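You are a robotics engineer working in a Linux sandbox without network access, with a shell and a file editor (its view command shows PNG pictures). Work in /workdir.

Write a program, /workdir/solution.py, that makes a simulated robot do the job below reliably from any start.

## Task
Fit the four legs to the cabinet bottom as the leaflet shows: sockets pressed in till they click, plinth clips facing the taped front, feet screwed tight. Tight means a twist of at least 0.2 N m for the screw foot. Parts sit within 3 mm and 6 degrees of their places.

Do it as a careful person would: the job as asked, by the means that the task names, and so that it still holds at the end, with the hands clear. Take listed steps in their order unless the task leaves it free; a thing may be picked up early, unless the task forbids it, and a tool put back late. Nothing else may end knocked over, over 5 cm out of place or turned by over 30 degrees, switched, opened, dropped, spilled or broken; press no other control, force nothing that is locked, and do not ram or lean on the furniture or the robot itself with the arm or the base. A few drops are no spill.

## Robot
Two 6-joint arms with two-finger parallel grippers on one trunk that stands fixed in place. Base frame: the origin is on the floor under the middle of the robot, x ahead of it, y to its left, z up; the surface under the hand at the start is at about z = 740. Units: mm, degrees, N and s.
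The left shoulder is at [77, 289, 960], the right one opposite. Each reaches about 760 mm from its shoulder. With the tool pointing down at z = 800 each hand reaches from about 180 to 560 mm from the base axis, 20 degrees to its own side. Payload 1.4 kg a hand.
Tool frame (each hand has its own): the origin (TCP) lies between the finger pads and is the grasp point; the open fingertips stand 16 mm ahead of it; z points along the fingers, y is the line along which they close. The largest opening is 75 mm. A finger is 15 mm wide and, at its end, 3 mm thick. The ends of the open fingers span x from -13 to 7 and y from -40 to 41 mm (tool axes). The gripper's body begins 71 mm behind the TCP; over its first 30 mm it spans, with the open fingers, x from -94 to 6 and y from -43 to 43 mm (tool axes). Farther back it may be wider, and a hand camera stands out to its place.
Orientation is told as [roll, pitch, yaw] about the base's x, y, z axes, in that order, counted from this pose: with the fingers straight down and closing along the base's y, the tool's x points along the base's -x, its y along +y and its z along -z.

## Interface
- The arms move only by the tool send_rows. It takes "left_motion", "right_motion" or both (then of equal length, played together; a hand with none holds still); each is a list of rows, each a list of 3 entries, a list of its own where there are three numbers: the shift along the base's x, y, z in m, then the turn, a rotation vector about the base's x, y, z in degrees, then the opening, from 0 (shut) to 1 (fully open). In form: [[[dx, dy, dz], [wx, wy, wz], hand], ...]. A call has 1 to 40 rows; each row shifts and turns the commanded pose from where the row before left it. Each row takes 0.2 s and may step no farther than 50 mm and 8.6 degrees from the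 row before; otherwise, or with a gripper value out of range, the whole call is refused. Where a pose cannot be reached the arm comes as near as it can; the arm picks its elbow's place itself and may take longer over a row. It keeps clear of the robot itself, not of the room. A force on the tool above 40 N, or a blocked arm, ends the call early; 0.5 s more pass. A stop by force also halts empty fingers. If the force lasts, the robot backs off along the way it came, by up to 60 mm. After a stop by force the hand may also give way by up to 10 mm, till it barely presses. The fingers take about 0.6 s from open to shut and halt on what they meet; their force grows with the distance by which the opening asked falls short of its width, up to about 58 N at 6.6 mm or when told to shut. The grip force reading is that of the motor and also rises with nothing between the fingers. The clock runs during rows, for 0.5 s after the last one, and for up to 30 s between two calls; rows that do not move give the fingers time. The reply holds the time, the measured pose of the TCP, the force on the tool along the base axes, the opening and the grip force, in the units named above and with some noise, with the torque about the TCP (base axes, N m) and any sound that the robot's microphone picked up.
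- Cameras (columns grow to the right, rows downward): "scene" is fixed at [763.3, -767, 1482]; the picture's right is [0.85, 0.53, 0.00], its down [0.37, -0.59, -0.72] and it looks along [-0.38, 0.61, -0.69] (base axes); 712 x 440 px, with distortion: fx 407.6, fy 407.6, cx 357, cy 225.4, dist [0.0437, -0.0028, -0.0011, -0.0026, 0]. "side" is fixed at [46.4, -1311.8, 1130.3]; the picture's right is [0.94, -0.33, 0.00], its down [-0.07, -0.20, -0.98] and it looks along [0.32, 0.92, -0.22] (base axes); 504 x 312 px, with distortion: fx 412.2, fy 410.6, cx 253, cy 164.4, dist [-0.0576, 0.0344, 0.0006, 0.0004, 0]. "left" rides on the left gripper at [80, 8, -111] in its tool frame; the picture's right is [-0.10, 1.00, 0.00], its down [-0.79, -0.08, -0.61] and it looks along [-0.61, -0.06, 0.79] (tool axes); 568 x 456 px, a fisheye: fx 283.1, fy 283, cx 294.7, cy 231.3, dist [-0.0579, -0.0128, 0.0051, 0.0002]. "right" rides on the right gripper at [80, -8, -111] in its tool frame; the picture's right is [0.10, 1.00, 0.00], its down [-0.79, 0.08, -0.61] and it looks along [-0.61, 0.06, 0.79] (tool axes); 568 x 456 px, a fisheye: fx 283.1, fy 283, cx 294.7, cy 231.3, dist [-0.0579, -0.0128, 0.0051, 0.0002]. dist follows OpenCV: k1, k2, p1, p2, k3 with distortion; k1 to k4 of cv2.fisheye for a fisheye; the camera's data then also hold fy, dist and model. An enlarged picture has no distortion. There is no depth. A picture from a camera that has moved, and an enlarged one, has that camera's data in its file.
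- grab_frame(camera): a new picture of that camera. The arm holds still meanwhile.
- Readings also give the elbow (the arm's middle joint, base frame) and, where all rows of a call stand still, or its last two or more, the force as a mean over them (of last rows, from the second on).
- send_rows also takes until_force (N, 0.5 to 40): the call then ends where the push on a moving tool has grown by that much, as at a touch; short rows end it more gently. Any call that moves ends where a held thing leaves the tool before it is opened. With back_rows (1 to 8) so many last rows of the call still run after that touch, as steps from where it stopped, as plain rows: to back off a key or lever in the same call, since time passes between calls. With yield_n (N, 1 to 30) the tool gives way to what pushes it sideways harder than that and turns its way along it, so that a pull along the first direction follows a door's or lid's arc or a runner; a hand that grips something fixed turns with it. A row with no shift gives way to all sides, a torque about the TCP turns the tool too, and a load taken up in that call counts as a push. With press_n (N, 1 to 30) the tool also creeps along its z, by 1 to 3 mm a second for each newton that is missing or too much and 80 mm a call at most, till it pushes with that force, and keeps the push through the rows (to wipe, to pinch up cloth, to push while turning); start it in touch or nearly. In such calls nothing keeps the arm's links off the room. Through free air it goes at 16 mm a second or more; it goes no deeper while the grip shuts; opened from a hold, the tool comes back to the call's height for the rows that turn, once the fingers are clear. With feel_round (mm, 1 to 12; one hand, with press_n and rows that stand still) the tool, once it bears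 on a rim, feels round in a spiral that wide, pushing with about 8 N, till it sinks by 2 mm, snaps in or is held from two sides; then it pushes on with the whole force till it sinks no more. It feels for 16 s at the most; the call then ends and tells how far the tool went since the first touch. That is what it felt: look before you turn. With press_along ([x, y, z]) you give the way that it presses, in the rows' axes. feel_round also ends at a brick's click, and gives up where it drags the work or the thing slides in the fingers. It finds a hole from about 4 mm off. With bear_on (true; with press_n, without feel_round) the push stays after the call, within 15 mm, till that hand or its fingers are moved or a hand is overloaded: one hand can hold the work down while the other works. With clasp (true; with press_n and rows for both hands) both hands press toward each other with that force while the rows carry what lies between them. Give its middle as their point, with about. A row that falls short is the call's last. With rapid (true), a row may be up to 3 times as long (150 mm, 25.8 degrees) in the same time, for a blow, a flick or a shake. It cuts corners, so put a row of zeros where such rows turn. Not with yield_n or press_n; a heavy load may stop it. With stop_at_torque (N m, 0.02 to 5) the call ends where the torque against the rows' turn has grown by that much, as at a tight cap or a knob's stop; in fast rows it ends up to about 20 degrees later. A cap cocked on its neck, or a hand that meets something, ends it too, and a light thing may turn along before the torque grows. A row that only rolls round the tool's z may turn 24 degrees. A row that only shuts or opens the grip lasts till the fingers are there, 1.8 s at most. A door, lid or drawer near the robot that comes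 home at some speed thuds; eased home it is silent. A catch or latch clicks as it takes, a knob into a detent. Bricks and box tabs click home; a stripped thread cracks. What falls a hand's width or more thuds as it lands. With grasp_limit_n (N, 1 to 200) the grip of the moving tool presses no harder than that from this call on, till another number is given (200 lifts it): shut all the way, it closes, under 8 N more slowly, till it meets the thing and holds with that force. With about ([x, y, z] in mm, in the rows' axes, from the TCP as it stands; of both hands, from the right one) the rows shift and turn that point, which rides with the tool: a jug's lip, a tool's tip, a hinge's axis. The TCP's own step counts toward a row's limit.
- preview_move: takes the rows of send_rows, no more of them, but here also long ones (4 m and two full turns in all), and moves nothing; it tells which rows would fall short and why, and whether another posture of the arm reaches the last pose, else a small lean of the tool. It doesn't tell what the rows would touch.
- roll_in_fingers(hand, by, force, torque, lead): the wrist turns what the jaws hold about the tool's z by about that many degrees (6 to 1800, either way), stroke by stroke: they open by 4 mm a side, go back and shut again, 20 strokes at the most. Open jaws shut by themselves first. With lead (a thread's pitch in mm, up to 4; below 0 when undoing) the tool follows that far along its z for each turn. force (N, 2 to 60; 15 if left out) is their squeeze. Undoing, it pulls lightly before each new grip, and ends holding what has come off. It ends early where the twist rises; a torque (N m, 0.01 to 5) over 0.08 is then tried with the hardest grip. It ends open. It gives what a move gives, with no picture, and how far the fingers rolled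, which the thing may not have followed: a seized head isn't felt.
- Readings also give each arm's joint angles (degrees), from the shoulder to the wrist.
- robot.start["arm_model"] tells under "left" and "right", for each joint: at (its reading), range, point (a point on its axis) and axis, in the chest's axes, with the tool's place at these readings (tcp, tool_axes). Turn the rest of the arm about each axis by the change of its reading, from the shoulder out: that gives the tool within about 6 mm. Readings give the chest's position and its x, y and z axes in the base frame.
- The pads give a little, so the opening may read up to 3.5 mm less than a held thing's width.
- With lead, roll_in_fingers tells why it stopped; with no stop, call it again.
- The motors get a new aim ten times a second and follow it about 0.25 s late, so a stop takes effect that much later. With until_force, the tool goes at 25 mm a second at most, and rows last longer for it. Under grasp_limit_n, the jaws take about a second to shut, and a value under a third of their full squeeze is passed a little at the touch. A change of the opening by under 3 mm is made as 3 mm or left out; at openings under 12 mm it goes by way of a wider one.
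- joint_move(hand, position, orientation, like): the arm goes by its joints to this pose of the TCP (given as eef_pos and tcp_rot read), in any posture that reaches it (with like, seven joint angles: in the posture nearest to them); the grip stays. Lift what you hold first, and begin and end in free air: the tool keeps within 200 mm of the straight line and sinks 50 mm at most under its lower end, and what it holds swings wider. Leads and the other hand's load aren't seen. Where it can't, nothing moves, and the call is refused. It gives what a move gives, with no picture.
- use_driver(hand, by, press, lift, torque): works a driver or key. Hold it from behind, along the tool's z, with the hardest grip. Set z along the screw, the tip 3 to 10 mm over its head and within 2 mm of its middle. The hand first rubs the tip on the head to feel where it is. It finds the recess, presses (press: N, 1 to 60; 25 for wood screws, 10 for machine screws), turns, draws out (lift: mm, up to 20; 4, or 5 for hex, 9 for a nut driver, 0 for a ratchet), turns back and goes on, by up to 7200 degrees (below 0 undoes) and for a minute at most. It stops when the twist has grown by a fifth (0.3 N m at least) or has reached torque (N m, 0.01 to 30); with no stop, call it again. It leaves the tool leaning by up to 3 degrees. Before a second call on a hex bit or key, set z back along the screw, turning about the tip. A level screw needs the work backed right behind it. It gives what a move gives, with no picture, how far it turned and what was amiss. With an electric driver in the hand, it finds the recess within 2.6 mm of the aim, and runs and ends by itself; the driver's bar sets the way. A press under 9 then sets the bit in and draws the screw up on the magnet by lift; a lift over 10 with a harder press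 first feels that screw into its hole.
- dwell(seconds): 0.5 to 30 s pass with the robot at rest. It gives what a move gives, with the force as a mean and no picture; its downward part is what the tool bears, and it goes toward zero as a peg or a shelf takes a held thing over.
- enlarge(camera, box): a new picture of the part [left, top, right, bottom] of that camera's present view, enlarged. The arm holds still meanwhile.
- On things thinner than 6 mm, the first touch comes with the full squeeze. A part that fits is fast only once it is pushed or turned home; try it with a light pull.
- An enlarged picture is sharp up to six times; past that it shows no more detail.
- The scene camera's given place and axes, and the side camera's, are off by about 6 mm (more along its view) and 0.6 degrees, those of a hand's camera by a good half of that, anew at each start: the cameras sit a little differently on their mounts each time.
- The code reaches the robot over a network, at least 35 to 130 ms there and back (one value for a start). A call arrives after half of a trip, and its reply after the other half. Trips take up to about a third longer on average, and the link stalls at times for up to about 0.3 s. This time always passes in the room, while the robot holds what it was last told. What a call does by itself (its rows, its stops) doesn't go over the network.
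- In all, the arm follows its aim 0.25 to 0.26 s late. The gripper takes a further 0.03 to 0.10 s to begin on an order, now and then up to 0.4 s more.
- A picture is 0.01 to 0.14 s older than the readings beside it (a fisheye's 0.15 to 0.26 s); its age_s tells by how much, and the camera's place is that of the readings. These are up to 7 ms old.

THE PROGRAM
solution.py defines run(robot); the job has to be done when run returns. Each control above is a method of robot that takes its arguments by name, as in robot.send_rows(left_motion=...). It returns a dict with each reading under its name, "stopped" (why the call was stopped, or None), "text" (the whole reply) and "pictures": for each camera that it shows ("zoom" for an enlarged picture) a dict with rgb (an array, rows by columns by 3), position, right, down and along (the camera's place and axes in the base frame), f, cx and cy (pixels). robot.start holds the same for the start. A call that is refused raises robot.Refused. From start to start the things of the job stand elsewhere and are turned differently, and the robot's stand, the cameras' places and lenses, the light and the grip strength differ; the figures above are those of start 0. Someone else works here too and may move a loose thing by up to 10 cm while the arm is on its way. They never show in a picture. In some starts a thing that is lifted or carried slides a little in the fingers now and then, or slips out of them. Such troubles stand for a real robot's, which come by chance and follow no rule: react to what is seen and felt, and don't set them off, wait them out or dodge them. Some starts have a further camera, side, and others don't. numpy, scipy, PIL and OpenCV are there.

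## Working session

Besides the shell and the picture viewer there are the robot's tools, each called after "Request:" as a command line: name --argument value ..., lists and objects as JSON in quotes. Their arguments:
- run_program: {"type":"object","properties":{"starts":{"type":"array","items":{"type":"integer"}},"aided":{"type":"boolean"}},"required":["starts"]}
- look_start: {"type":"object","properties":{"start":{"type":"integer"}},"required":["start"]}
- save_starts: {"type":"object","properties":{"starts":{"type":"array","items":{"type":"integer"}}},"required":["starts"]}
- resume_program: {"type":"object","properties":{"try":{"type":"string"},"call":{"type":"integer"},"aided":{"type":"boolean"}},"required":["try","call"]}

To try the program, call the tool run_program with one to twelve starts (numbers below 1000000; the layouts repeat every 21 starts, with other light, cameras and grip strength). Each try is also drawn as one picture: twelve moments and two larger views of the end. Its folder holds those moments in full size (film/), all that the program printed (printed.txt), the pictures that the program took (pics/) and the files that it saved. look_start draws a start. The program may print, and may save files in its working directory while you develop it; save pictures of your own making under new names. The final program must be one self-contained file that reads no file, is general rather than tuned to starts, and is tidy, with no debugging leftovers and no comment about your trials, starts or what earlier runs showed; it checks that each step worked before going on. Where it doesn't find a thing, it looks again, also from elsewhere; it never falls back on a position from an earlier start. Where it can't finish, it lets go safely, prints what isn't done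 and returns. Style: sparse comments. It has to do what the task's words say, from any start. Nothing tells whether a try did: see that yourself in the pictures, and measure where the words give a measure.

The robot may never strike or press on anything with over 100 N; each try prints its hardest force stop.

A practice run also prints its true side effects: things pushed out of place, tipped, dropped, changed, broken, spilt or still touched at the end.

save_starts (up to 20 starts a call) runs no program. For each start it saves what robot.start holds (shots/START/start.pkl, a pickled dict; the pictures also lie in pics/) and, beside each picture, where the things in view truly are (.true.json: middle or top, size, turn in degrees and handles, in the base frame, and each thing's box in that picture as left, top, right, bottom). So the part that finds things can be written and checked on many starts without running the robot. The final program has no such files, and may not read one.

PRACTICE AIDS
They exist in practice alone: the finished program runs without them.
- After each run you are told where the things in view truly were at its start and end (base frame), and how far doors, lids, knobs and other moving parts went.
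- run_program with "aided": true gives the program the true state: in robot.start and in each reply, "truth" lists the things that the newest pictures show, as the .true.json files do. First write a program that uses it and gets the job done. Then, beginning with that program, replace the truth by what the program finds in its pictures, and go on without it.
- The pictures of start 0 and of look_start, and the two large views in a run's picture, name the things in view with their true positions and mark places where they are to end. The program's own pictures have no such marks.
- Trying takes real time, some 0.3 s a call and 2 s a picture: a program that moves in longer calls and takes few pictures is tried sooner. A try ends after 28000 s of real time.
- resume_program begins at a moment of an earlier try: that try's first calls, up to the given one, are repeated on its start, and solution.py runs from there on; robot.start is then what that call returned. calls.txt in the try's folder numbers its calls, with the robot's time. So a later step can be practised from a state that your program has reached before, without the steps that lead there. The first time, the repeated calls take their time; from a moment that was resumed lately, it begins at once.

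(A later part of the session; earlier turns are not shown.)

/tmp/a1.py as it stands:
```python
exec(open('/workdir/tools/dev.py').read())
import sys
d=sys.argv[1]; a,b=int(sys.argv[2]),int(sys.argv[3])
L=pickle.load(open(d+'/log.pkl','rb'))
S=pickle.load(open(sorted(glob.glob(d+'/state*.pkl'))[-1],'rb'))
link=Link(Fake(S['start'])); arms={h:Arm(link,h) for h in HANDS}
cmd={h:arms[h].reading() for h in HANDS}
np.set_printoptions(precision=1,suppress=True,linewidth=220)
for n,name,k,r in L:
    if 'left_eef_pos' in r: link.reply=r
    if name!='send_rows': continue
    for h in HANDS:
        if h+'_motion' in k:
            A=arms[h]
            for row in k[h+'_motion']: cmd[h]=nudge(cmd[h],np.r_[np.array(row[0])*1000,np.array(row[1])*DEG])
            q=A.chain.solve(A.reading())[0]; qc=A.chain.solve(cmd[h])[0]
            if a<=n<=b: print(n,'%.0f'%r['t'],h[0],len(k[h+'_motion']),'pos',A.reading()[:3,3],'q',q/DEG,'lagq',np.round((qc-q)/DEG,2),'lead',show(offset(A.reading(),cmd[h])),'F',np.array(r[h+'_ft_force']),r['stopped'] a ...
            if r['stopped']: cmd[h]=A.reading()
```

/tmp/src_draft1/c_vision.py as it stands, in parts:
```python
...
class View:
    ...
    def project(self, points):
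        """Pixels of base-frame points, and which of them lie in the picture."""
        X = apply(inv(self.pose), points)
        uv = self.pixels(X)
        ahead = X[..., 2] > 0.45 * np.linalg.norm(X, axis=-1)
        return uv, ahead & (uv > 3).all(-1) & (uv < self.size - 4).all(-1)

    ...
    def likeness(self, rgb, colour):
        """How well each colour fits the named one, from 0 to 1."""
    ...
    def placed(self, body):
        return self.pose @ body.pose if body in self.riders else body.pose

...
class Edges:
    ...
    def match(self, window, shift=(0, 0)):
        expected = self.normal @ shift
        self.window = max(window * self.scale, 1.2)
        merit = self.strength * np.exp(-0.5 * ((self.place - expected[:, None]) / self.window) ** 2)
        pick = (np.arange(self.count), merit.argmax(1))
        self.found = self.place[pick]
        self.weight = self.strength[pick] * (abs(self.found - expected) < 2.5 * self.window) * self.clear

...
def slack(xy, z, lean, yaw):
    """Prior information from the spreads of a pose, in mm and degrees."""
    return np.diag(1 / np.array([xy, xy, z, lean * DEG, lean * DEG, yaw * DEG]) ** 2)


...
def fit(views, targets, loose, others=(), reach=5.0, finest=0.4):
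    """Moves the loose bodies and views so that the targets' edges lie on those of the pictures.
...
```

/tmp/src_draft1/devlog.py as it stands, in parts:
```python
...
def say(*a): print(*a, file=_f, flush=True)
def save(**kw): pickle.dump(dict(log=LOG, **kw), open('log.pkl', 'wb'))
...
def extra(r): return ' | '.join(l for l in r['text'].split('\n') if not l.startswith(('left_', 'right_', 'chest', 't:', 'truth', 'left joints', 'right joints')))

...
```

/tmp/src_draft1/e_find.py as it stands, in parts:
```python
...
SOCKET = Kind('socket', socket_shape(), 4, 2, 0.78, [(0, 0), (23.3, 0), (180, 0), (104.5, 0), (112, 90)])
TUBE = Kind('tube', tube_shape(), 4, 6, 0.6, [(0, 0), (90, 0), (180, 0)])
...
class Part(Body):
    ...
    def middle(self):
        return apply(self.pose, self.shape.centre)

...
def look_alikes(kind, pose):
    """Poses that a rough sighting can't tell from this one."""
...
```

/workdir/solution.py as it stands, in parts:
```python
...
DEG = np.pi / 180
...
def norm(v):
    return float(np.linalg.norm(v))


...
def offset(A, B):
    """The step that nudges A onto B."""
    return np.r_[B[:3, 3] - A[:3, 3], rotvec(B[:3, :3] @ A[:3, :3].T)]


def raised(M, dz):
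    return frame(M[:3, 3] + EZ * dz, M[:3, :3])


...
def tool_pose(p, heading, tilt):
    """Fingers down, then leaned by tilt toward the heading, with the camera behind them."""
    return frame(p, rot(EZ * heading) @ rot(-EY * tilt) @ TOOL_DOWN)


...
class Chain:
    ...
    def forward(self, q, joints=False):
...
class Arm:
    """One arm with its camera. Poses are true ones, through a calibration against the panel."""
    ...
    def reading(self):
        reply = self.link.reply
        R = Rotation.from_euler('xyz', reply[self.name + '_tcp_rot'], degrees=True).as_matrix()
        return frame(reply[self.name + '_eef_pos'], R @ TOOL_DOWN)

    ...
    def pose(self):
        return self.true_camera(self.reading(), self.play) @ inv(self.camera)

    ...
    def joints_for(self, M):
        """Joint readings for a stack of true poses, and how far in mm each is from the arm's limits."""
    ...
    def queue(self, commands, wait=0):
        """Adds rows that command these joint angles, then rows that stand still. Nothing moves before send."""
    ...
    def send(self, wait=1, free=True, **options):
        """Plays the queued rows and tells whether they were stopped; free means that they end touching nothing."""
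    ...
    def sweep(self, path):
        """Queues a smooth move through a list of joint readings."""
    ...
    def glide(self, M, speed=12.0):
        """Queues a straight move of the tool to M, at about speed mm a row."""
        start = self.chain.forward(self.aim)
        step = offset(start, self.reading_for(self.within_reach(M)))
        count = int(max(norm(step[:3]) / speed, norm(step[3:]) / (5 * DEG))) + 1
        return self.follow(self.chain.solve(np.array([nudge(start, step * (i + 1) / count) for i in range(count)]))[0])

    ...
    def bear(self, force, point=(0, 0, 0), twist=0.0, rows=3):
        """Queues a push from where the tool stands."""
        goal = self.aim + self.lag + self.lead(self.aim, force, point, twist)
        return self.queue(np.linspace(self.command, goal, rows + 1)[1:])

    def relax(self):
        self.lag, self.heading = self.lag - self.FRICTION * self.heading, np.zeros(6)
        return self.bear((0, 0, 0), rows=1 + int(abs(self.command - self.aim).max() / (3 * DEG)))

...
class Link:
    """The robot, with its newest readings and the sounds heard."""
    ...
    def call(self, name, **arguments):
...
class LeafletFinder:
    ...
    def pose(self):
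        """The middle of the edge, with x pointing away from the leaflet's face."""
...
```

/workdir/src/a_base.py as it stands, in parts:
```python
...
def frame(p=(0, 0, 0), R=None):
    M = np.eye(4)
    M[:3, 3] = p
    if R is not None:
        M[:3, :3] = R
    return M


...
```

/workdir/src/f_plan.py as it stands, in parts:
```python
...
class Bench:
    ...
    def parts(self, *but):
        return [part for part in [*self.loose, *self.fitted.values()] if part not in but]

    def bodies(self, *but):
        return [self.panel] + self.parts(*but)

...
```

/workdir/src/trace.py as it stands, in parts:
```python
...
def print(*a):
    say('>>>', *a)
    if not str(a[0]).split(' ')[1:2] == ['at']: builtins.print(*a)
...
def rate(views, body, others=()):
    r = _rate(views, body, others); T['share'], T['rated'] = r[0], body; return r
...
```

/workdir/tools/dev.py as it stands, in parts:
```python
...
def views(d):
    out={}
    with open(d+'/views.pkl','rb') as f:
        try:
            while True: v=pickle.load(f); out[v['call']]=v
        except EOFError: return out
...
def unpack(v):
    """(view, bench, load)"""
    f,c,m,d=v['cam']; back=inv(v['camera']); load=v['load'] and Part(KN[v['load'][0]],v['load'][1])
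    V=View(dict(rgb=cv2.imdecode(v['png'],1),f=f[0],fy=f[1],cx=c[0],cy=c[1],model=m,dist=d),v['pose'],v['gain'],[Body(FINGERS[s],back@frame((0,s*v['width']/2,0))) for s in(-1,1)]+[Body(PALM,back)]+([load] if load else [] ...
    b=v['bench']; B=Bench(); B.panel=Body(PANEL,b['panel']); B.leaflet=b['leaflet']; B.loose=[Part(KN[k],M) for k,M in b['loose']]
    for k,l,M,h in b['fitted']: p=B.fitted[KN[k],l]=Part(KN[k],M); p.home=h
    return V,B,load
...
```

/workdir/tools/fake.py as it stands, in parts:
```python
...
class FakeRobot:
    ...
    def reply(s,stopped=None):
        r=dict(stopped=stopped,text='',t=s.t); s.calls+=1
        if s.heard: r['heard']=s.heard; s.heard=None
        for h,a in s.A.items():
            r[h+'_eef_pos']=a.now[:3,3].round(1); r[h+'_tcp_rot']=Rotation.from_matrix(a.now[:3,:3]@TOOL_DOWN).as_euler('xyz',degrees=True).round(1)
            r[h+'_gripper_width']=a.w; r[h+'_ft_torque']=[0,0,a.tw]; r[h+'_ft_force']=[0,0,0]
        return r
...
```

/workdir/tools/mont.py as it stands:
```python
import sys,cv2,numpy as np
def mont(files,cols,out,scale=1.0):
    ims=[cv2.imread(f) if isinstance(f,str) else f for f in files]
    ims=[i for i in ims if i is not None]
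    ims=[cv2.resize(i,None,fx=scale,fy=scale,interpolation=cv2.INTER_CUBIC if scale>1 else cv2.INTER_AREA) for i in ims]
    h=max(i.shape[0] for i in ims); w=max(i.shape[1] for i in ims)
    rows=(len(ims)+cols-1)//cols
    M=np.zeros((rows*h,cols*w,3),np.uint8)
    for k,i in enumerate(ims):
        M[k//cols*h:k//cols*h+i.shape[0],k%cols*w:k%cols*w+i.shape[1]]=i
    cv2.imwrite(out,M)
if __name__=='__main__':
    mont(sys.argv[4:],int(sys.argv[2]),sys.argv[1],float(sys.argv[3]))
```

```bash
cd /workdir && cat > src/e10.py <<'E'
def run(robot):
    link = Link(robot); arm = Arm(link, 'left'); arm.opening = 0
    tip = (0, 0, 14)
    def state(): r = link.reply; return 't%.1f pos%s F%s %s' % (r['t'], arm.reading()[:3, 3], np.array(r['left_ft_force']), extra(r))
    def touch(tilt):
        arm.sweep([arm.joints_for(tool_pose((620, 70, 830), -20 * DEG, tilt * DEG))[0]]).send(2)
        arm.glide(tool_pose((620, 70, 730), -20 * DEG, tilt * DEG), 5).send(free=False, until_force=9)
        say('touch', state())
        M = arm.pose(); arm.glide(raised(M, 25)).send(2); arm.glide(raised(M, 0), 5).send(2, False); say('again', state())
    def up(): arm.relax().glide(raised(arm.pose(), 45)).send(2); say('up', state())
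    def leads():
        a = arm.chain.forward(arm.aim)
        return ' '.join('%d:%.0f/%.1f' % (i + 1, norm(offset(a, arm.chain.forward(q))[:3]), norm(offset(a, arm.chain.forward(q))[3:]) / DEG) for i, q in enumerate(arm.trail))
    touch(45)
    arm.bear((0, 0, -8), tip, rows=2).bear((0, 0, -38), tip, rows=15); say(leads(), (arm.command - arm.aim) / DEG); arm.bear((0, 0, 0), tip, rows=8); say(len(arm.rows)); arm.send(1, False); say('A', state()); up()
    touch(45)
    arm.bear((0, 0, -26), tip, rows=6); say(leads(), (arm.command - arm.aim) / DEG); arm.queue([], 12).bear((0, 0, 0), tip, rows=6); say(len(arm.rows)); arm.send(1, False); say('B', state()); up()
    touch(45)
    arm.bear((0, 0, -34), tip, rows=8); say(leads(), (arm.command - arm.aim) / DEG); arm.queue([], 2).bear((0, 0, 0), tip, rows=8); say(len(arm.rows)); arm.send(1, False); say('C', state()); up()
    touch(45)
    for i in range(3):
        arm.send(20, False, press_n=28, press_along=[0, 0, -1]); say('D', state())
    arm.send(2, False); say('D', state())
    link.call('joint_move', hand='left', position=[560, 70, 860], orientation=link.reply['left_tcp_rot']); say('jm', state())
    save()
E
cat src/[a-d]_*.py src/devlog.py src/e10.py > solution.py; python3 -m py_compile solution.py
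```

```text
(no output)
```

Request:
run_program --starts '[13]'

```text
start 13: the program ran to its end; ended at 68 s after 27 calls; force stops 0; side effects: none; picture: runs/017_start13/film.png
truly, at the start (base frame, mm): bottom panel middle [535.0, 52.0, 749.0], turned -104.0 degrees; leg tube middle [389.0, -195.0, 797.0], turned -90.0 degrees; leg tube middle [535.0, -311.0, 797.0], turned -97.0 degrees; leg tube middle [484.0, -252.0, 797.0], turned 9.0 degrees; leg tube middle [678.0, -206.0, 788.0], turned -136.0 degrees; plinth clip middle [387.0, 405.0, 759.0], turned -85.0 degrees; plinth clip middle [395.0, 310.0, 759.0], turned -85.0 degrees; leg socket middle [579.0, 423.0, 770.0], turned -85.0 degrees; leg socket middle [587.0, 328.0, 770.0], turned -85.0 degrees; leg socket middle [481.0, 414.0, 770.0], turned -85.0 degrees; leg socket middle [490.0, 319.0, 770.0], turned -85.0 degrees; screw foot middle [386.0, -275.0, 771.0], turned -90.0 degrees; screw foot middle [452.0, -341.0, 771.0], turned -90.0 degrees; screw foot middle [646.0, -313.0, 764.0], turned -121.0 degrees; screw foot middle [560.0, -468.0, 762.0], turned -88.0 degrees; leg board middle [485.0, -260.0, 749.0], turned -90.0 degrees
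truly, at the end (base frame, mm): bottom panel middle [534.0, 52.0, 749.0], turned -104.0 degrees; leg tube middle [389.0, -195.0, 797.0], turned -90.0 degrees; leg tube middle [535.0, -311.0, 797.0], turned -97.0 degrees; leg tube middle [484.0, -252.0, 797.0], turned 9.0 degrees; leg tube middle [678.0, -206.0, 788.0], turned -136.0 degrees; plinth clip middle [387.0, 405.0, 759.0], turned -85.0 degrees; plinth clip middle [395.0, 310.0, 759.0], turned -85.0 degrees; leg socket middle [579.0, 423.0, 770.0], turned -85.0 degrees; leg socket middle [587.0, 328.0, 770.0], turned -85.0 degrees; leg socket middle [481.0, 414.0, 770.0], turned -85.0 degrees; leg socket middle [490.0, 319.0, 770.0], turned -85.0 degrees; screw foot middle [386.0, -275.0, 771.0], turned -90.0 degrees; screw foot middle [452.0, -341.0, 771.0], turned -90.0 degrees; screw foot middle [646.0, -313.0, 764.0], turned -121.0 degrees; screw foot middle [560.0, -468.0, 762.0], turned -88.0 degrees; leg leaflet middle [842.0, 27.0, 873.0], turned -86.0 degrees
```

```bash
cd /workdir && cut -c1-420 runs/017_start13/dev.txt
```

```text
touch t4.6 pos[617.9  69.2 818.4] F[ 1.3 -0.4 -0.3] stopped in row 3 (left hand): the force on the tool changed by as much as was asked; the commanded pose now lies on the row's line, as far along as the tool got
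again t8.1 pos[617.2  67.9 818.6] F[-1.4  0.3  0.6] 
1:44/6.4 2:82/12.7 3:92/14.1 4:103/15.4 5:113/16.8 6:124/18.1 7:134/19.5 8:145/20.8 9:155/22.2 10:165/23.5 11:176/24.9 12:186/26.2 13:196/27.6 14:206/28.9 15:216/30.3 16:226/31.6 17:236/33.0 [ 0.2  14.86  6.88 11.22 -0.99  0.46]
25
A t13.9 pos[613.8  69.1 805.2] F[ 0.  -1.3 -2.1] 
up t15.8 pos[614.8  70.2 852.2] F[ 0.4 -0.2 -0.8] 
touch t21.1 pos[627.2  67.  778.6] F[ 1.  -0.6  1.5] stopped in row 16 (left hand): the force on the tool changed by as much as was asked; the commanded pose now lies on the row's line, as far along as the tool got
again t24.8 pos[626.   66.  778.3] F[-1.3 -0.3  0.3] 
1:37/4.6 2:68/9.0 3:98/13.3 4:128/17.7 5:158/22.1 6:186/26.5 [ 0.1  10.4   4.87 11.22 -0.31  0.27]
24
B t30.3 pos[635.2  63.6 778.2] F[1.5 0.3 0.8] 
up t32.3 pos[633.9  65.4 819.4] F[ 0.2  0.1 -0.7] 
touch t35.4 pos[617.9  70.4 822.3] F[0.7 0.  0. ] stopped in row 3 (left hand): the force on the tool changed by as much as was asked; the commanded pose now lies on the row's line, as far along as the tool got
again t39.1 pos[617.8  69.6 822.3] F[-0.5  0.2  0.2] 
1:34/4.2 2:62/8.0 3:89/11.9 4:116/15.7 5:142/19.6 6:168/23.4 7:194/27.2 8:219/31.1 [ 0.05 13.47  6.39 11.22 -0.61  0.37]
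18
C t43.5 pos[615.2  69.1 814.3] F[10.2 -4.7 -1.6] 
up t45.5 pos[615.2  70.9 859.4] F[-0.6 -0.1 -1.3] 
touch t48.5 pos[620.2  69.2 812.6] F[ 6.1 -3.  -3.1] stopped in row 5 (left hand): the force on the tool changed by as much as was asked; the commanded pose now lies on the row's line, as far along as the tool got
again t52.2 pos[619.5  68.3 812.1] F[ 0.2 -0.1  0.2] 
D t56.8 pos[648.5  56.  775.7] F[-1.5  1.2  6.6] 
D t61.3 pos[672.8  47.9 770.3] F[-10.9   3.5  26.5] 
D t65.8 pos[675.3  47.5 769.7] F[-10.5   2.4  29.2] 
D t66.8 pos[675.3  47.5 769.7] F[-10.    3.4  29.2] 
jm t68.0 pos[562.7  69.1 863.5] F[ 4.6 -2.1 -2.4] 
```

```bash
cd /workdir && sed -n '55,110p' runs/016_start0/dev.txt | cut -c1-175 | awk '{$1=$1};1'; python3 /tmp/a1.py runs/016_start0 163 170 | cut -c1-230
```

```text
142 276 release (91.6 -103.2 0.0 y180.0 l0.4) F[-4.5 1.5 19.2] T-0.01 w37.1
144 279 fitted [ 1.2 -1.4 1.9 -0.2 0.1 -0.1] 0.80 TRUE d[ -8.8 -22.6 -1.4] y175.0 t0
144 279 == socket (92, 104) real 612
144 279 choose (581.6 301.2 762.1 y95.3 l0.3) l(579 301 785 h5 t20 r-0 room56) w38 cpu 0.0
146 285 loose [ 0.7 1. 0.3 0.4 -0.4 0.4] 0.94 TRUE d[-18.2 -14.2 -1. ] y-81.0 t0
146 285 choose (582.3 302.2 762.5 y95.7 l0.4) l(579 302 785 h6 t20 r0 room56) w38 cpu 0.0
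150 291 reach True [ 0.9 -0.4 3.4 -0.1 0. -0.4]
151 292 squeeze True F[ 1.8 -0.4 1. ] T0.02 w37.1
152 294 dest (True, '(349.8 -70.0 758.0 y-7.9 l0.0)', 'l(350 -67 782 h-98 t20 r0 room58)') cpu 0.0
154 299 load False [1.3 0.1 2. 0.3 4.1 0.4] 0.83 TRUE d[ 3.3 -24.6 2.4] y175.0 t1
154 299 seat [ 0.2 -0.7 0.3 0. 0. -0.2] 0.88 [ 0.5 -1.1 0.2 0.1 0.1 -0.2]
164 312 sink True [-1.8 2.2 12.3 0.7 0.1 -0.2] -> [-0.2 0.3 6.9 0.1 0. 0.1] calls 1 F[-1.4 0. 3.1] T-0.02 w37.1
169 318 ! stopped in row 4 (left hand): the arm was blocked; the commanded pose is now the measured snap
169 318 press True [ 0.6 -0.6 -2.3 0.8 0.5 -0. ] F[ 0.7 -0.6 1.5] T-0.01 w37.1
169 318 release (91.0 105.2 -2.0 y179.7 l1.0) F[ 0.7 -0.6 1.5] T-0.01 w37.1
171 321 fitted [ 0.4 -0.5 -1.7 6.3 0.7 -1.1] 0.65 TRUE d[ 2.7 -24.6 2.3] y175.0 t0
171 321 choose (350.2 -70.5 756.3 y-9.1 l6.4) r(350 -76 778 h81 t1 r2 room92) w38 cpu 0.0
174 332 loose [-0.5 1.2 2.6 -6. -0.7 1.2] 0.81 TRUE d[ 3.3 -26.7 -0.4] y175.0 t0
174 332 choose (349.7 -69.3 758.9 y-7.9 l0.3) r(349 -72 781 h82 t0 r0 room93) w38 cpu 0.0
176 336 reach True [ 0.4 0.7 -0.5 -0.1 -0.1 0.1]
177 337 squeeze True F[-0.2 -0.9 1. ] T0.03 w37.1
183 346 press True [-0.1 1.8 0.3 -0.2 0.3 0.2] F[-1.2 0. 7.7] T0.00 w37.1
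183 346 release (92.4 102.2 0.3 y-179.8 l0.4) F[-1.2 0. 7.7] T0.00 w37.1
185 349 fitted [-0.3 -0. 1.4 0.1 0.2 -0.1] 0.80 TRUE d[ 4.5 -26. -0.9] y175.0 t0
185 349 == tube (-92, -104) real 768
185 349 choose (268.1 -187.9 739.8 y-20.8 l0.4) l(267 -185 800 h-81 t35 r0 room62) w32 cpu 0.9
188 361 loose [-0.2 0.7 0.5 -0. 0.5 57.1] 0.33 TRUE d[ 10.1 -30.1 -0.3] y-80.0 t0
188 361 >>> tube at (-92, -104): it is not where it was.
199 382 survey (-1, 15) c(379 377 l1) c(389 283 l1) f(368 -426 l75) f(290 -289 l1) f(488 -305 l1) f(500 -485 l1) t(638 -255 l90) t(414 -326 l0) t(621 -324 l90) t(268 -187 l0
199 382 choose (268.2 -187.0 739.6 y-24.8 l0.4) l(268 -185 800 h-85 t35 r0 room60) w32 cpu 1.1
202 395 loose [-0.3 -0.2 0.6 -0.3 0.4 1.5] 0.36 TRUE d[ 10.1 -30.1 -0.2] y-80.0 t0
202 395 >>> tube at (-92, -104): it is not where it was.
213 415 survey (-1, 15) c(379 377 l1) c(389 283 l1) f(368 -426 l75) f(290 -289 l1) f(488 -305 l1) f(500 -485 l1) t(638 -255 l90) t(414 -326 l0) t(621 -324 l90) t(268 -187 l0
213 415 choose (267.8 -187.8 739.4 y-23.0 l0.5) l(267 -185 800 h-83 t35 r0 room62) w32 cpu 1.1
216 428 loose [ 0. 0.2 0.6 0.3 0.2 -0.8] 0.36 TRUE d[ 10.1 -29.6 0. ] y-80.0 t0
216 428 >>> tube at (-92, -104): it is not where it was.
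227 448 survey (-1, 15) c(379 377 l1) c(389 283 l1) f(368 -426 l75) f(290 -289 l1) f(488 -305 l1) f(500 -485 l1) t(638 -255 l90) t(414 -326 l0) t(621 -324 l90) t(268 -188 l0
227 448 choose (268.1 -187.9 740.0 y41.2 l0.4) l(267 -185 800 h-79 t35 r0 room62) w32 cpu 0.9
230 460 loose [-0.4 0.3 -0.1 0. 0.4 53.5] 0.35 TRUE d[ 10.3 -29.6 0.1] y-80.0 t0
230 460 >>> tube at (-92, -104): it is not where it was.
241 481 survey (-1, 15) c(379 377 l1) c(389 283 l1) f(368 -426 l75) f(290 -289 l1) f(488 -305 l1) f(500 -485 l1) t(638 -255 l90) t(414 -326 l0) t(621 -324 l90) t(268 -187 l1
241 481 choose (267.8 -187.8 739.6 y39.2 l0.6) l(267 -185 800 h-81 t36 r0 room63) w32 cpu 1.1
244 493 loose [ 0.2 0.4 0.6 0.3 0.2 -3.4] 0.35 TRUE d[ 9.9 -29.7 -0.2] y-80.0 t0
244 493 >>> tube at (-92, -104): it is not where it was.
255 515 survey (-1, 15) c(379 377 l1) c(389 283 l1) f(368 -426 l75) f(290 -289 l1) f(488 -305 l1) f(500 -485 l1) t(638 -255 l90) t(414 -326 l0) t(621 -324 l90) t(268 -188 l1
255 515 choose (268.1 -187.9 739.2 y-23.6 l0.6) l(267 -185 800 h-84 t35 r0 room61) w32 cpu 1.0
258 527 loose [-0.3 0.4 0.7 0.1 0.4 1.8] 0.37 TRUE d[ 10.2 -29.7 0. ] y-80.0 t0
258 527 >>> tube at (-92, -104): it is not where it was.
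269 548 survey (-1, 15) c(379 377 l1) c(389 283 l1) f(368 -426 l75) f(290 -289 l1) f(488 -305 l1) f(500 -485 l1) t(638 -255 l90) t(414 -326 l0) t(621 -324 l90) t(268 -188 l1
269 548 choose (267.9 -188.0 739.1 y-19.3 l0.6) l(267 -185 799 h-79 t36 r0 room63) w32 cpu 0.9
272 560 loose [-0.4 0.7 1.1 0.2 0.5 55.3] 0.35 TRUE d[ 10.5 -29.9 -0.2] y-80.0 t0
272 560 >>> tube at (-92, -104): it is not where it was.
272 560 >>> Giving up: the tube at (-92, -104) could not be fitted.
273 566 >>> Not done: tube at (-92, -104), tube at (92, -104), tube at (-92, 104), tube at (92, 104), clip at (-92, -104), clip at (92, -104), foot at (-92, -104), foot at (
273 566 END real 1141
163 310 l 3 pos [356.3 -88.7 797.1] q [ 51.1  49.1  76.4  38.9  75.2 -43.7] lagq [-0.6  0.4 -1.6  0.4 -1.2 -0. ] lead [ 5.2 -3.8  4.  -1.3  0.4  0.2] F [-1.5  1.7 -0.2]  
164 312 l 5 pos [358.  -90.2 791.6] q [ 51.   49.6  76.9  37.2  75.  -43.4] lagq [-0.6  0.8 -0.9 -0.8 -1.1  0.3] lead [ 5.2 -3.4 -1.8 -1.3  0.4  0.5] F [-1.4  0.   3.1]  
165 313 l 4 pos [357.2 -88.2 785.6] q [ 51.   50.3  77.1  37.   75.2 -43.8] lagq [-0.6  4.9  1.6  3.5  0.1  0.8] lead [-22.9  35.6 -45.6   7.8   6.5   1.4] F [-0.2  0.1 15.2]  
166 314 l 4 pos [356.7 -87.7 782.4] q [ 51.   50.6  77.2  36.8  75.2 -43.8] lagq [-0.6  6.8  2.6  4.3  0.6  0.5] lead [-33.2  50.8 -62.8  11.1   8.4   1.2] F [-0.5  0.9 20.8]  
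167 316 l 4 pos [355.2 -85.8 779.9] q [ 51.1  51.1  76.8  37.6  75.4 -43.8] lagq [-0.6  8.   3.9  4.   0.8  0.5] lead [-40.6  60.9 -74.5  12.9   9.5   1.2] F [-0.9  1.6 25.3]  
168 317 l 4 pos [353.4 -84.4 774. ] q [ 51.2  51.9  76.6  37.8  75.5 -43.8] lagq [-0.7  8.9  4.4  4.7  1.   0.4] lead [-46.9  70.8 -80.6  14.7  10.7   1.1] F [-1.2 -0.9 26.4]  
169 318 l 4 pos [357.5 -92.6 782.5] q [ 51.2  51.7  75.2  37.8  75.  -43.6] lagq [-0.6 11.3  6.2  5.   2.   0.1] lead [ -59.6   90.  -103.6   18.7   12.6    0.9] F [ 0.7 -0.6  1.5] stopped in row 4 (left hand): the arm wa snap
170 321 l 11 pos [354.9 -83.2 820.8] q [ 50.9  48.4  71.7  46.8  75.3 -43.8] lagq [-0.1 -1.2 -1.3 -0.1 -0.7 -0.1] lead [ 5.6 -8.6 16.2 -2.4 -1.2 -0.1] F [ 0.4 -0.7 -0.7]  
```

```bash
cd /workdir && cat src/e_find.py; sed -n 95,198p src/b_shapes.py
```

```text
# ---------------------------------------------------------------- finding the parts

class Kind:
    """A sort of part: its shape, how many turns about z look alike (0: all), and the ways it can rest."""

    def __init__(self, name, shape, count, fold, sure, rests):
        self.name, self.shape, self.count, self.fold, self.sure = name, shape, count, fold, sure
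        self.rests = [self.resting(rot(EY * pitch * DEG) @ rot(EZ * spin * DEG)) for pitch, spin in rests]
        self.filling = shape.filling(4)
        self.hull = Shape()
        self.hull.solid(shape.corners)
        self.hull.done()

    def resting(self, R):
        corners = self.shape.corners @ R.T
        return frame((*-(R @ self.shape.centre)[:2], -corners[:, 2].min()), R)

    def yaws(self, rest, step):
        if abs(rest[2, 2]) < 0.99 or self.fold == 1:
            return np.arange(0, 360, step) * DEG
        return np.arange(0, 180, step) * DEG if self.fold == 2 else [0.0]


SOCKET = Kind('socket', socket_shape(), 4, 2, 0.78, [(0, 0), (23.3, 0), (180, 0), (104.5, 0), (112, 90)])
TUBE = Kind('tube', tube_shape(), 4, 6, 0.6, [(0, 0), (90, 0), (180, 0)])
CLIP = Kind('clip', clip_shape(), 2, 1, 0.66, [(0, 0), (90, 90), (90, -90), (90, 0)])
FOOT = Kind('foot', foot_shape(), 4, 0, 0.7, [(0, 0), (73.8, 0), (180, 0)])
KINDS = (SOCKET, TUBE, CLIP, FOOT)


class Part(Body):
    def __init__(self, kind, pose):
        super().__init__(kind.shape, pose)
        self.kind, self.home = kind, False

    def middle(self):
        return apply(self.pose, self.shape.centre)

    def corners(self):
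        return apply(self.pose, self.shape.corners)


def open_pixels(view):
    """Where the picture shows the scene, rather than the hand or the lens's rim."""
    mask = cv2.erode(np.uint8(view.rgb.max(2) > 5), np.ones((3, 3))) | 0
    rows, columns = np.indices(mask.shape)
    mask[np.hypot(columns - view.centre[0], rows - view.centre[1]) < 0.9 * view.focal[0]] = 1
    for body in view.riders:
        for piece in body.shape.pieces:
            points = np.linspace(piece[:, None], piece[None], 5).reshape(-1, 3)
            outline = cv2.convexHull(np.int32(view.pixels(apply(body.pose, points))))
            cv2.fillConvexPoly(mask, outline, 0)
            cv2.polylines(mask, [outline], True, 0, 5)
    return mask


class Carving:
    """How much each cell above a stretch of table shows in the colour of a part, in all views that have it."""

    CELL = 5.0
    COLOURS = ('black', 'grey', 'orange')

    def __init__(self, views, low, high):
        self.origin = np.array([*low, TABLE_Z + 3])
        axes = [np.arange(a, b, self.CELL, dtype=np.float32) for a, b in zip(self.origin, (*high, TABLE_Z + 125))]
        grid = np.stack(np.meshgrid(*axes, indexing='ij'), -1)
        sums = np.zeros((*grid.shape[:3], 5), np.float32)
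        for view in views:
            uv, seen = view.project(grid.reshape(len(grid), -1, 3))
            layers = np.stack([view.likeness(view.rgb, colour) for colour in self.COLOURS], -1)
            layers = np.dstack([layers, layers.max(2)]).astype(np.float32)
            weight = seen * view.colours(uv, np.float32(open_pixels(view)))
            sums += np.dstack([view.colours(uv, layers) * weight[..., None], weight]).reshape(sums.shape)
        solid = ramp(sums[..., 3] / (sums[..., 4] + 0.15), 0.55, 0.88) * ramp(sums[..., 4], 1.2, 2)
        self.cells = {colour: solid * ramp(sums[..., i] / (sums[..., 3] + 1e-3), 0.3, 0.65)
                      for i, colour in enumerate(self.COLOURS)}

    def guesses(self, kind):
        """Places where a part of this kind may lie, as (score, poses to try there)."""
        cells = self.cells[kind.shape.colour]
        padded = np.pad(cells, ((14, 14), (14, 14), (0, 8)))
        spots = np.argwhere(cv2.blur(cells[:, :, :9].sum(2), (5, 5))[::2, ::2] > 1) * 2
        around = np.stack(np.meshgrid(*[np.arange(-12, 13) * 6.0] * 2, np.arange(3, 110, 6.0)), -1).reshape(-1, 3)
        heights = (TABLE_Z, BOARD_Z, PANEL_Z)

        def mean(points, M):
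            steps = np.rint((apply(M, points) - self.origin * EZ) / self.CELL + (14, 14, 0)).astype(int).clip(0)
            index = np.ravel_multi_index(steps.T, padded.shape) + (spots @ np.array(padded.strides[:2]) // 4)[:, None]
            return padded.ravel()[index].mean(1)

        tables = []
        for rest in kind.rests:
            gap = kind.hull.distance(apply(inv(rest), around))
            inner, outer = apply(rest, kind.filling), around[(gap > 5) & (gap < 12)]
            inner, outer = inner[::len(inner) // 150 + 1], outer[::len(outer) // 150 + 1]
            tables.append(np.array([[mean(inner, M) - 0.6 * mean(outer, M) for M in (level(0, 0, z, yaw) for z in heights)]
                                    for yaw in kind.yaws(rest, 20)]))
        places, left = [], np.max([table.max((0, 1)) for table in tables], 0)
        while len(left) and left.max() > 0.3 and len(places) < kind.count + 6:
            near, options = np.linalg.norm(spots - spots[left.argmax()], axis=1) * self.CELL, []
            for rest, table in zip(kind.rests, tables):
                table, yaws = table * (near < 16), np.array(kind.yaws(rest, 20))
                for rank in range(4):
                    i, j, k = np.unravel_index(table.argmax(), table.shape)
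                    if table[i, j, k] > left.max() - 0.15:
                        pose = level(*(self.origin[:2] + spots[k] * self.CELL), heights[j], yaws[i]) @ rest
                        options.append((table[i, j, k] + 0.1 * (rest is kind.rests[0]) - 0.03 * rank, pose))
                    table[abs(wrap(yaws - yaws[i])) < 50 * DEG] = 0
            places.append((left.max(), [pose for _, pose in sorted(options, key=lambda option: -option[0])]))
            left[near < 35] = 0
        return places


def look_alikes(kind, pose):
    """Poses that a rough sighting can't tell from this one."""
    if kind is TUBE:
        ends = [np.eye(4), frame((0, 0, 96), rot(EX * np.pi))]
        return [pose @ end @ turn(EZ, spin * DEG) for end in ends for spin in (0, 20, 40)]
    if kind is SOCKET and abs(pose[2, 2]) > 0.5:
        return [pose @ turn(EZ, spin * DEG) for spin in (0, 60, 120)]
    return [pose]


def nearest_views(views, point, count=3):
    marks = point + np.r_[circle(30, 0, 4), [(0, 0, 0), (0, 0, 25)]]

    def worth(view):
        seen, away = view.project(marks)[1] & ~view.hidden(marks, ()), view.pose[:3, 3] - point
        return seen.mean() ** 2 * (0.5 + unit(away)[2]) / norm(away)

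    return sorted(views, key=worth)[-count:]


def best_fit(views, kind, poses, others, reach, enough=1.0):
    """Fits a part from each of these poses in turn, till one shows well enough; returns the best as (share, part)."""
    kept, results = [view.pose for view in views], []
    for pose in poses:
        part = Part(kind, pose)
        if reach > 4:
            fit(views, [part], {part: slack(reach, 6, 5, 25)}, others, reach, 2)
        loose = {view: slack(1, 1, 0.15, 0.15) for view in views if len(views) > 1}
        fit(views, [part], {part: slack_along(part.pose[:3, :3], (4, 4, 4), (5, 5, 12)), **loose}, others, 3, 0.6)
        results.append((*rate(views, part, others), part))
        for view, old in zip(views, kept):
            view.pose = old
        if results[-1][0] > enough:
            break
    share, _, part = max(results, key=lambda result: result[1])
    return share, part


def overlap(a, b):
    return (b.kind.hull.distance(apply(inv(b.pose) @ a.pose, a.kind.filling)) < 0).mean() > 0.15


def find_parts(views, low, high, wanted, known, others):
    """Parts on a stretch of table beside the known ones; wanted tells how many of each kind at most."""
    carving, found = Carving(views, low, high), []
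    places = sorted([(score, kind, poses) for kind in wanted if wanted[kind] > 0 for score, poses in carving.guesses(kind)],
                    key=lambda place: -place[0])

    def lacking(kind):
        return sum(part.kind is kind for part in found) < wanted[kind]

    def take(part, near):
        share, part = best_fit(near, part.kind, look_alikes(part.kind, part.pose), others + known + found, 3)
        if (lacking(part.kind) and share > 0.5 and TABLE_Z - 8 < part.corners()[:, 2].min() < PANEL_Z + 14
                and not any(overlap(part, other) for other in known + found)):
            found.append(part)

    for tries in (slice(0, 2), slice(0, 12)):
        doubtful = []
        for score, kind, poses in places:
            middle = Part(kind, poses[0]).middle()
            if lacking(kind) and not any(norm(middle - part.middle()) < 32 for part in known + found):
                near = nearest_views(views, middle)
                share, part = best_fit(near, kind, poses[tries if score > 0.5 else slice(1)], others + known + found, 10, kind.sure)
                if share > kind.sure:
                    take(part, near)
                elif share > 0.4:
                    doubtful.append((share, part, near))
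    for _, part, near in sorted(doubtful, key=lambda sighting: -sighting[0]):
        take(part, near)
    return found


class LeafletFinder:
    """Finds the lower edge of the leaflet, which stands beyond the panel, in the views that it is shown."""

    CELL = 4.0
    AHEAD, ASIDE = np.arange(100, 440, CELL), np.arange(-480, 480, CELL)

    def __init__(self, panel):
        self.facing = level(*panel.pose[:2, 3], TABLE_Z, wrap(yaw_of(panel.pose), np.pi / 2))
        self.grid = apply(self.facing, np.stack(np.broadcast_arrays(self.AHEAD, self.ASIDE[:, None], 0), -1))
        self.white = self.seen = 0

    def add(self, view):
        white = plan_view(view, 'white', self.grid)
        self.white, self.seen = self.white + np.nan_to_num(white), self.seen + np.isfinite(white)

    def nearest_pose(self):
        return self.facing @ level(175, 0, 0)

    def pose(self):
        """The middle of the edge, with x pointing away from the leaflet's face."""
        white = np.float32(self.white / (self.seen + 0.5))
        patch = np.stack(np.meshgrid(*[np.arange(-62, 63) * self.CELL] * 2), -1)
        best = (-np.inf, None)
        for yaw in np.arange(-36, 37, 1.5) * DEG:
            x, y = np.moveaxis(patch @ rot(EZ * yaw)[:2, :2], -1, 0)
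            strip = (abs(x) < 16) * np.where((x > 0) & (abs(y) < 210), 1, -1.0 * (abs(y) < 240))
            score = cv2.filter2D(white, -1, np.float32(strip), borderType=cv2.BORDER_CONSTANT) * (self.AHEAD > 165)
            row, column = np.unravel_index(score.argmax(), score.shape)
            if score[row, column] > best[0]:
                best = (score[row, column], self.facing @ level(self.AHEAD[column], self.ASIDE[row], 0, yaw))
        return best[1]

        return out

    def filling(self, step):
        """Grid points inside the shape."""
        lo, hi = self.corners.min(0), self.corners.max(0)
        axes = [np.linspace(a + 1, b - 1, max(2, int((b - a) / step) + 1)) for a, b in zip(lo, hi)]
        grid = np.stack(np.meshgrid(*axes), -1).reshape(-1, 3)
        return grid[self.distance(grid) < 0]


def socket_shape():
    """Origin under the flange; the dowels lie along y."""
    s = Shape('black')
    plate = [rounded(52, 66, 7.8, 0), rounded(52, 66, 7.8, 2.8), rounded(51.2, 65.2, 7.4, 3.2)]
    s.solid(*plate)
    s.skin(plate)
    collar = [hexagon(38.1, 3.2), hexagon(38.1, 27), hexagon(29.8, 27), hexagon(26.8, 25.5), hexagon(26.8, 3.2)]
    s.skin(collar, False, False)
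    for j in range(6):
        s.solid(*[loop[[j - 1, j]] for loop in collar])
    for y in (-16, 16):
        dowel = [circle(r, z, 16) + (0, y, 0) for r, z in ((2.8, -10), (3.8, -8.5), (3.8, 0))]
        s.solid(*dowel)
        s.skin(dowel, True, False)
    return s.done()


def tube_shape():
    """Origin at the hexagonal end."""
    s = Shape('grey')
    spigot = [hexagon(23.4, 0), hexagon(26.1, 1.5), hexagon(26.1, 24.5)]
    s.solid(*spigot)
    s.skin(spigot, True, False)
    s.solid(circle(16, 24.5, 20), circle(16, 78, 20))
    s.solid(circle(14, 78, 20), circle(14, 96, 20))
    s.skin([circle(16, 24.5), circle(16, 78), circle(14.1, 78), circle(14.1, 94), circle(13.1, 96)])
    return s.done()


def foot_shape():
    """Origin at the mouth of the neck."""
    s = Shape('black')
    profile = [(18.7, 0), (18.7, 27), (27.8, 34), (28.6, 34), (28.6, 44)]
    for i in (0, 1, 3):
        s.solid(circle(*profile[i], 20), circle(*profile[i + 1], 20))
    s.skin([circle(r, z) for r, z in profile])
    return s.done()


def clip_shape():
    """Origin under the middle of the ring; the plate faces -y."""
    s = Shape('orange')
    wall = np.array([(16.7, 0), (20.7, 0), (20.7, 20), (16.7, 20)])
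    loops = [np.c_[wall[:, 0] * np.cos(a), wall[:, 0] * np.sin(a), wall[:, 1]] for a in np.linspace(420, 120, 31) * DEG]
    s.skin(loops)
    for i in range(0, 30, 3):
        s.solid(loops[i], loops[i + 1], loops[i + 2], loops[i + 3])
    for x, y0, y1 in ((7, -28, -18), (21.9, -31.9, -27.9)):
        s.solid(box(-x, x, y0, y1, 0, 20))
        s.skin([rectangle(-x, x, y0, y1, 0), rectangle(-x, x, y0, y1, 20)])
    return s.done()


def panel_shape():
    """Origin in the middle of the top; the tape lies toward -y."""
    s = Shape('white', 6.0)
    s.solid(box(-132, 132, -150, 150, -18, 0))
    top = rectangle(-132, 132, -149, 150, 0)
    for a, b in zip(top, np.roll(top, -1, 0)):
        outward = unit(np.cross(b - a, EZ))
        s.edge(a, b, EZ, outward)
        s.edge(a - 18 * EZ, b - 18 * EZ, outward, -EZ)
    holes = [circle(4, 0, 16) + (x, y + d, 0) for (x, y), d in itertools.product(LEGS, (-16, 16))]
    for loop in [rectangle(-50, 50, -144, -120, 0)] + holes:
        for a, b in zip(loop, np.roll(loop, -1, 0)):
            s.edge(a, b, EZ, unit(EZ - 0.01 * unit(np.cross(b - a, EZ))))
    return s.done()


# z, far edge in x, and the inner and outer face's distance from the pad
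FINGER_SECTIONS = [(-74, -94, 4, 28), (-51.5, -94, 4.1, 23), (-35.1, -54.2, 3.1, 16.2), (-17.5, -33.7, 1, 8.9),
                   (-7.5, -24.7, 0.5, 6.3), (5.5, -13.1, 0, 4.3), (13.5, -5.3, 0, 2.8)]


def finger_shape(sides, gap=0.0):
    """Fingers in tool axes, with their pads this far apart."""
    s = Shape('black')
    for side in sides:
        loops = [rectangle(x, 6, *sorted((side * (gap / 2 + inner), side * (gap / 2 + outer))), z)
                 for z, x, inner, outer in FINGER_SECTIONS]
        for pair in zip(loops, loops[1:]):
            s.solid(*pair)
        s.skin(loops[2:], False, True)
    return s.done()


def palm_shape():
    s = Shape()
    s.solid(box(-96, 7, -45, 45, -87, -61))
    s.solid(box(-94, -70, -25, 25, -112, -87))
    s.solid(circle(31, -87, 12) - EX * 44, circle(31, -200, 12) - EX * 44)
    return s.done()
```

```bash
cd /workdir && grep -h "not where\|does not show" -B2 runs/016_start19/dev.txt | head -8 | cut -c1-150; python3 - <<'E'
exec(open('/workdir/tools/dev.py').read())
ims=[]
def lik(V,c): 
    l=np.uint8(255*V.likeness(V.rgb,c)); return np.dstack([l,l,l])
for s,n in ((0,188),(19,None),(4,292),(4,196)):
    W=views('runs/016_start%d'%s)
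    if n is None: n=int(sorted(glob.glob('runs/016_start19/s*loose.jpg'))[-1][-14:-10])
    V,B,load=unpack(W[n]); print(s,n,V.wood,V.raw.shape)
    ims+= [cv2.resize(V.raw[:,:,::-1],(340,340)),cv2.resize(lik(V,'grey'),(340,340))]
cv2.imwrite('/tmp/m1.jpg',np.vstack([np.hstack(ims[0::2]),np.hstack(ims[1::2])]))
E
```

```text
 190  347  choose (240.0 -237.8 740.1 y7.9 l0.3) l(239 -235 801 h-82 t30 r0 room45) w32 cpu 0.8
 193  358  loose [-0.7 -0.2  0.7 -0.2  0.3 -4.1] 0.40 TRUE d[-12.3   0.8  -0.9] y-117.0 t0
 193  358 >>> tube at (-92, -104): it is not where it was.
--
 204  380  choose (240.1 -237.4 740.3 y3.1 l0.4) l(240 -235 801 h-87 t35 r0 room63) w32 cpu 0.8
 207  392  loose [-0.7 -1.1  0.2 -0.3  0.5  1.9] 0.43 TRUE d[-12.5   1.3  -0.5] y-117.0 t0
 207  392 >>> tube at (-92, -104): it is not where it was.
--
0 188 77.96453857421875 (568, 568, 3)
19 277 69.25849151611328 (568, 568, 3)
4 292 35.358726501464844 (568, 568, 3)
4 196 136.2276153564453 (568, 568, 3)
```

View /tmp/m1.jpg

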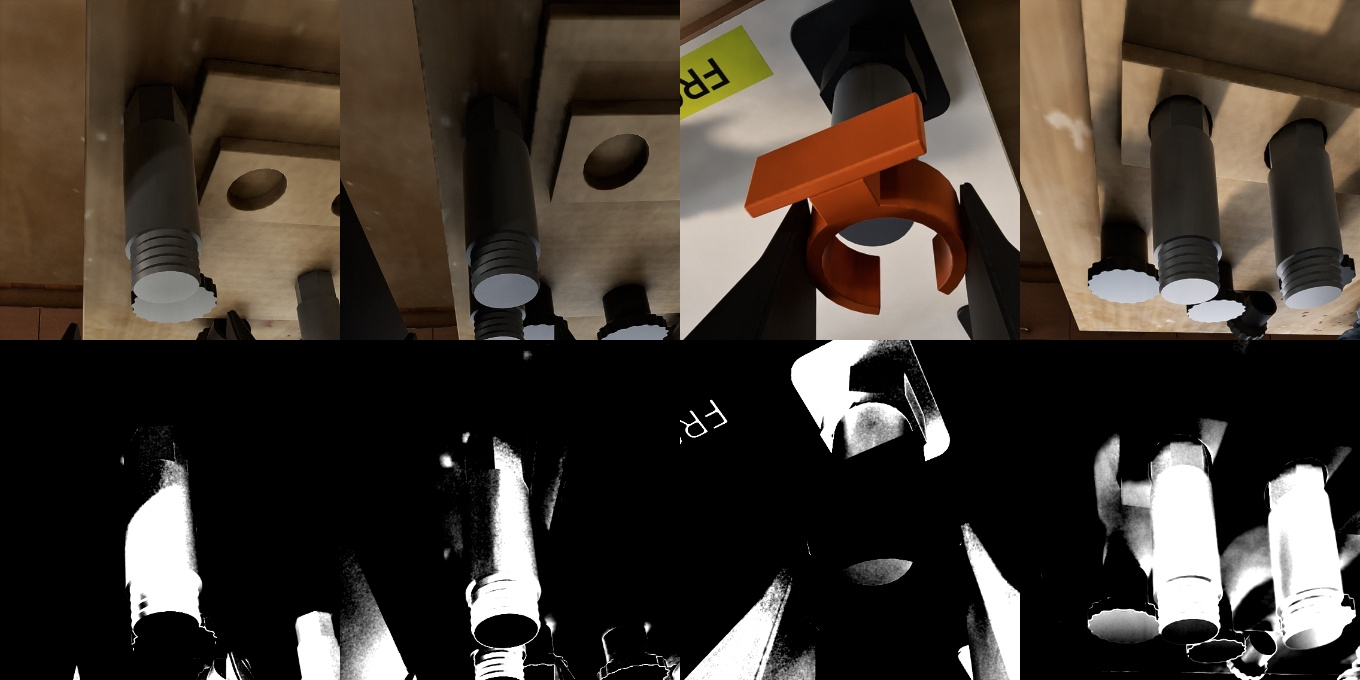

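```bash
cd /workdir && cat > tools/cases.py <<'E'
# cases(dirs) -> sightings recorded by the tracer, each with the truth in the bench frame
import re
def cases(dirs, most=3):
    out=[]
    for d in dirs:
        W=views(d); L={n:r for n,_,_,r in pickle.load(open(d+'/log.pkl','rb'))}; seen={}
        for line in open(d+'/dev.txt'):
            m=re.match(r'\s*(\d+)\s+\d+\s+(loose|fitted|load|seat) ',line)
            if not m or int(m[1]) not in W: continue
            n,role=int(m[1]),m[2]; V,B,load=unpack(W[n]); tr=L[n].get('truth') or []
            tr=tr if isinstance(tr,list) else tr.get('things',[])
            def off(p):
                uv,s=V.project(p.middle()[None]); return norm(uv[0]-V.size/2)
            if role=='load': part=load
            elif role=='seat':
                if load.kind is SOCKET: continue
                c=(V.pose@load.pose)[:2,3]; part=min([p for p in B.fitted.values() if p.kind is (SOCKET if load.kind is TUBE else TUBE)],key=lambda p:norm(p.pose[:2,3]-c))
            else: part=min(B.loose if role=='loose' else list(B.fitted.values())[-1:],key=off)
            key=(role,part.kind.name,tuple(np.round(V.placed(part)[:2,3]/25)))
            seen[key]=seen.get(key,0)+1
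            if seen[key]>most: continue
            out.append(dict(d=d,n=n,role=role,v=W[n],kind=part.kind,index=None if role=='load' else B.parts().index(part),truth=tr,line=line.strip()))
    return out
def opened(c):
    V,B,load=unpack(c['v']); part=load if c['index'] is None else B.parts()[c['index']]
    return V,B,part
E
cat > /tmp/b1.py <<'E'
exec(open('/workdir/tools/dev.py').read()); exec(open('/workdir/tools/cases.py').read())
import sys
if len(sys.argv)>1: exec(open(sys.argv[1]).read())
C=cases(sorted(glob.glob('runs/016_start*')),2); rng=np.random.default_rng(0); R={}
for c in C:
    V,B,p=opened(c); others=B.bodies(p); start=p.pose
    if c['role']=='load':
        fit([V],[p],{p:slack(2,2,3,3)},(),4); pos=rate([V],p)[0]; negs=[]
    else:
        best=max(((lambda t:(fit([V],[t],{t:slack(4,3,2,8)},others,8),rate([V],t,others)[::-1],t)[1:])(Part(p.kind,M)) for M in look_alikes(p.kind,start)[:3]),key=lambda x:x[0][0]); pos=best[0][1]; good=best[1]; negs=[]
        for k in range(3):
            a=rng.uniform(0,6.28); t=Part(p.kind,frame(np.r_[np.cos(a),np.sin(a),0]*rng.uniform(22,45))@start)
            fit([V],[t],{t:slack(6,2,3,10)},others,8)
            if min(norm(t.middle()-q.middle()) for q in [good,*B.parts(p)] if q.kind is p.kind)>14: negs.append(rate([V],t,others)[0])
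    r=R.setdefault((c['kind'].name,c['role']),([],[])); r[0].append((round(pos,2),c['d'].split('start')[1]+':%d'%c['n'])); r[1].extend(negs)
for k,(p,n) in sorted(R.items()): print('%-7s %-6s'%k,len(p),'med %.2f'%np.median([x[0] for x in p]),' '.join('%.2f(%s)'%x for x in sorted(p)[:5]),'| neg',len(n),np.round(np.sort(n)[::-1][:4],2), n and np.median(n).round(2))
E
time python3 /tmp/b1.py
```

```text
clip    fitted 4 med 0.86 0.84(13:510) 0.85(4:283) 0.87(13:474) 0.89(4:307) | neg 11 [0.16 0.16 0.14 0.14] 0.11
clip    load   6 med 0.93 0.90(4:268) 0.91(4:292) 0.92(13:457) 0.93(13:453) 0.93(13:495) | neg 0 [] []
clip    loose  5 med 0.89 0.12(13:476) 0.88(4:285) 0.89(4:260) 0.91(13:445) 0.91(13:488) | neg 15 [0.88 0.22 0.21 0.21] 0.13
foot    fitted 8 med 0.80 0.61(13:685) 0.68(13:528) 0.77(13:538) 0.79(13:608) 0.82(4:331) | neg 20 [0.53 0.37 0.35 0.34] 0.2
foot    load   8 med 0.74 0.43(4:414) 0.43(4:446) 0.57(4:444) 0.72(13:593) 0.76(13:518) | neg 0 [] []
foot    loose  13 med 0.66 0.15(4:422) 0.36(4:453) 0.63(4:408) 0.63(4:438) 0.65(4:469) | neg 36 [0.3  0.29 0.28 0.26] 0.17
socket  fitted 32 med 0.95 0.64(17:185) 0.65(7:339) 0.67(0:171) 0.67(4:175) 0.67(7:349) | neg 94 [0.71 0.59 0.43 0.42] 0.14
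socket  load   23 med 0.85 0.69(17:173) 0.71(4:81) 0.73(0:100) 0.73(17:134) 0.77(0:128) | neg 0 [] []
socket  loose  41 med 0.92 0.65(7:316) 0.69(7:296) 0.71(17:142) 0.81(0:174) 0.81(17:167) | neg 117 [0.6  0.51 0.48 0.47] 0.17
socket  seat   9 med 0.93 0.89(19:178) 0.91(13:386) 0.92(13:408) 0.93(13:364) 0.93(4:244) | neg 27 [0.47 0.31 0.27 0.26] 0.13
tube    fitted 9 med 0.80 0.74(4:234) 0.74(4:257) 0.79(13:376) 0.79(13:442) 0.80(4:210) | neg 26 [0.53 0.43 0.31 0.27] 0.15
tube    load   9 med 0.65 0.54(4:244) 0.61(13:432) 0.62(4:220) 0.63(4:203) 0.65(13:408) | neg 0 [] []
tube    loose  16 med 0.57 0.34(0:188) 0.36(0:202) 0.36(0:216) 0.40(19:193) 0.41(19:221) | neg 47 [0.29 0.29 0.24 0.24] 0.09
tube    seat   9 med 0.76 0.25(4:292) 0.27(13:457) 0.28(13:453) 0.41(4:296) 0.76(13:518) | neg 26 [0.48 0.42 0.39 0.38] 0.12
real	1m6.034s
user	1m6.076s
sys	0m0.316s
```

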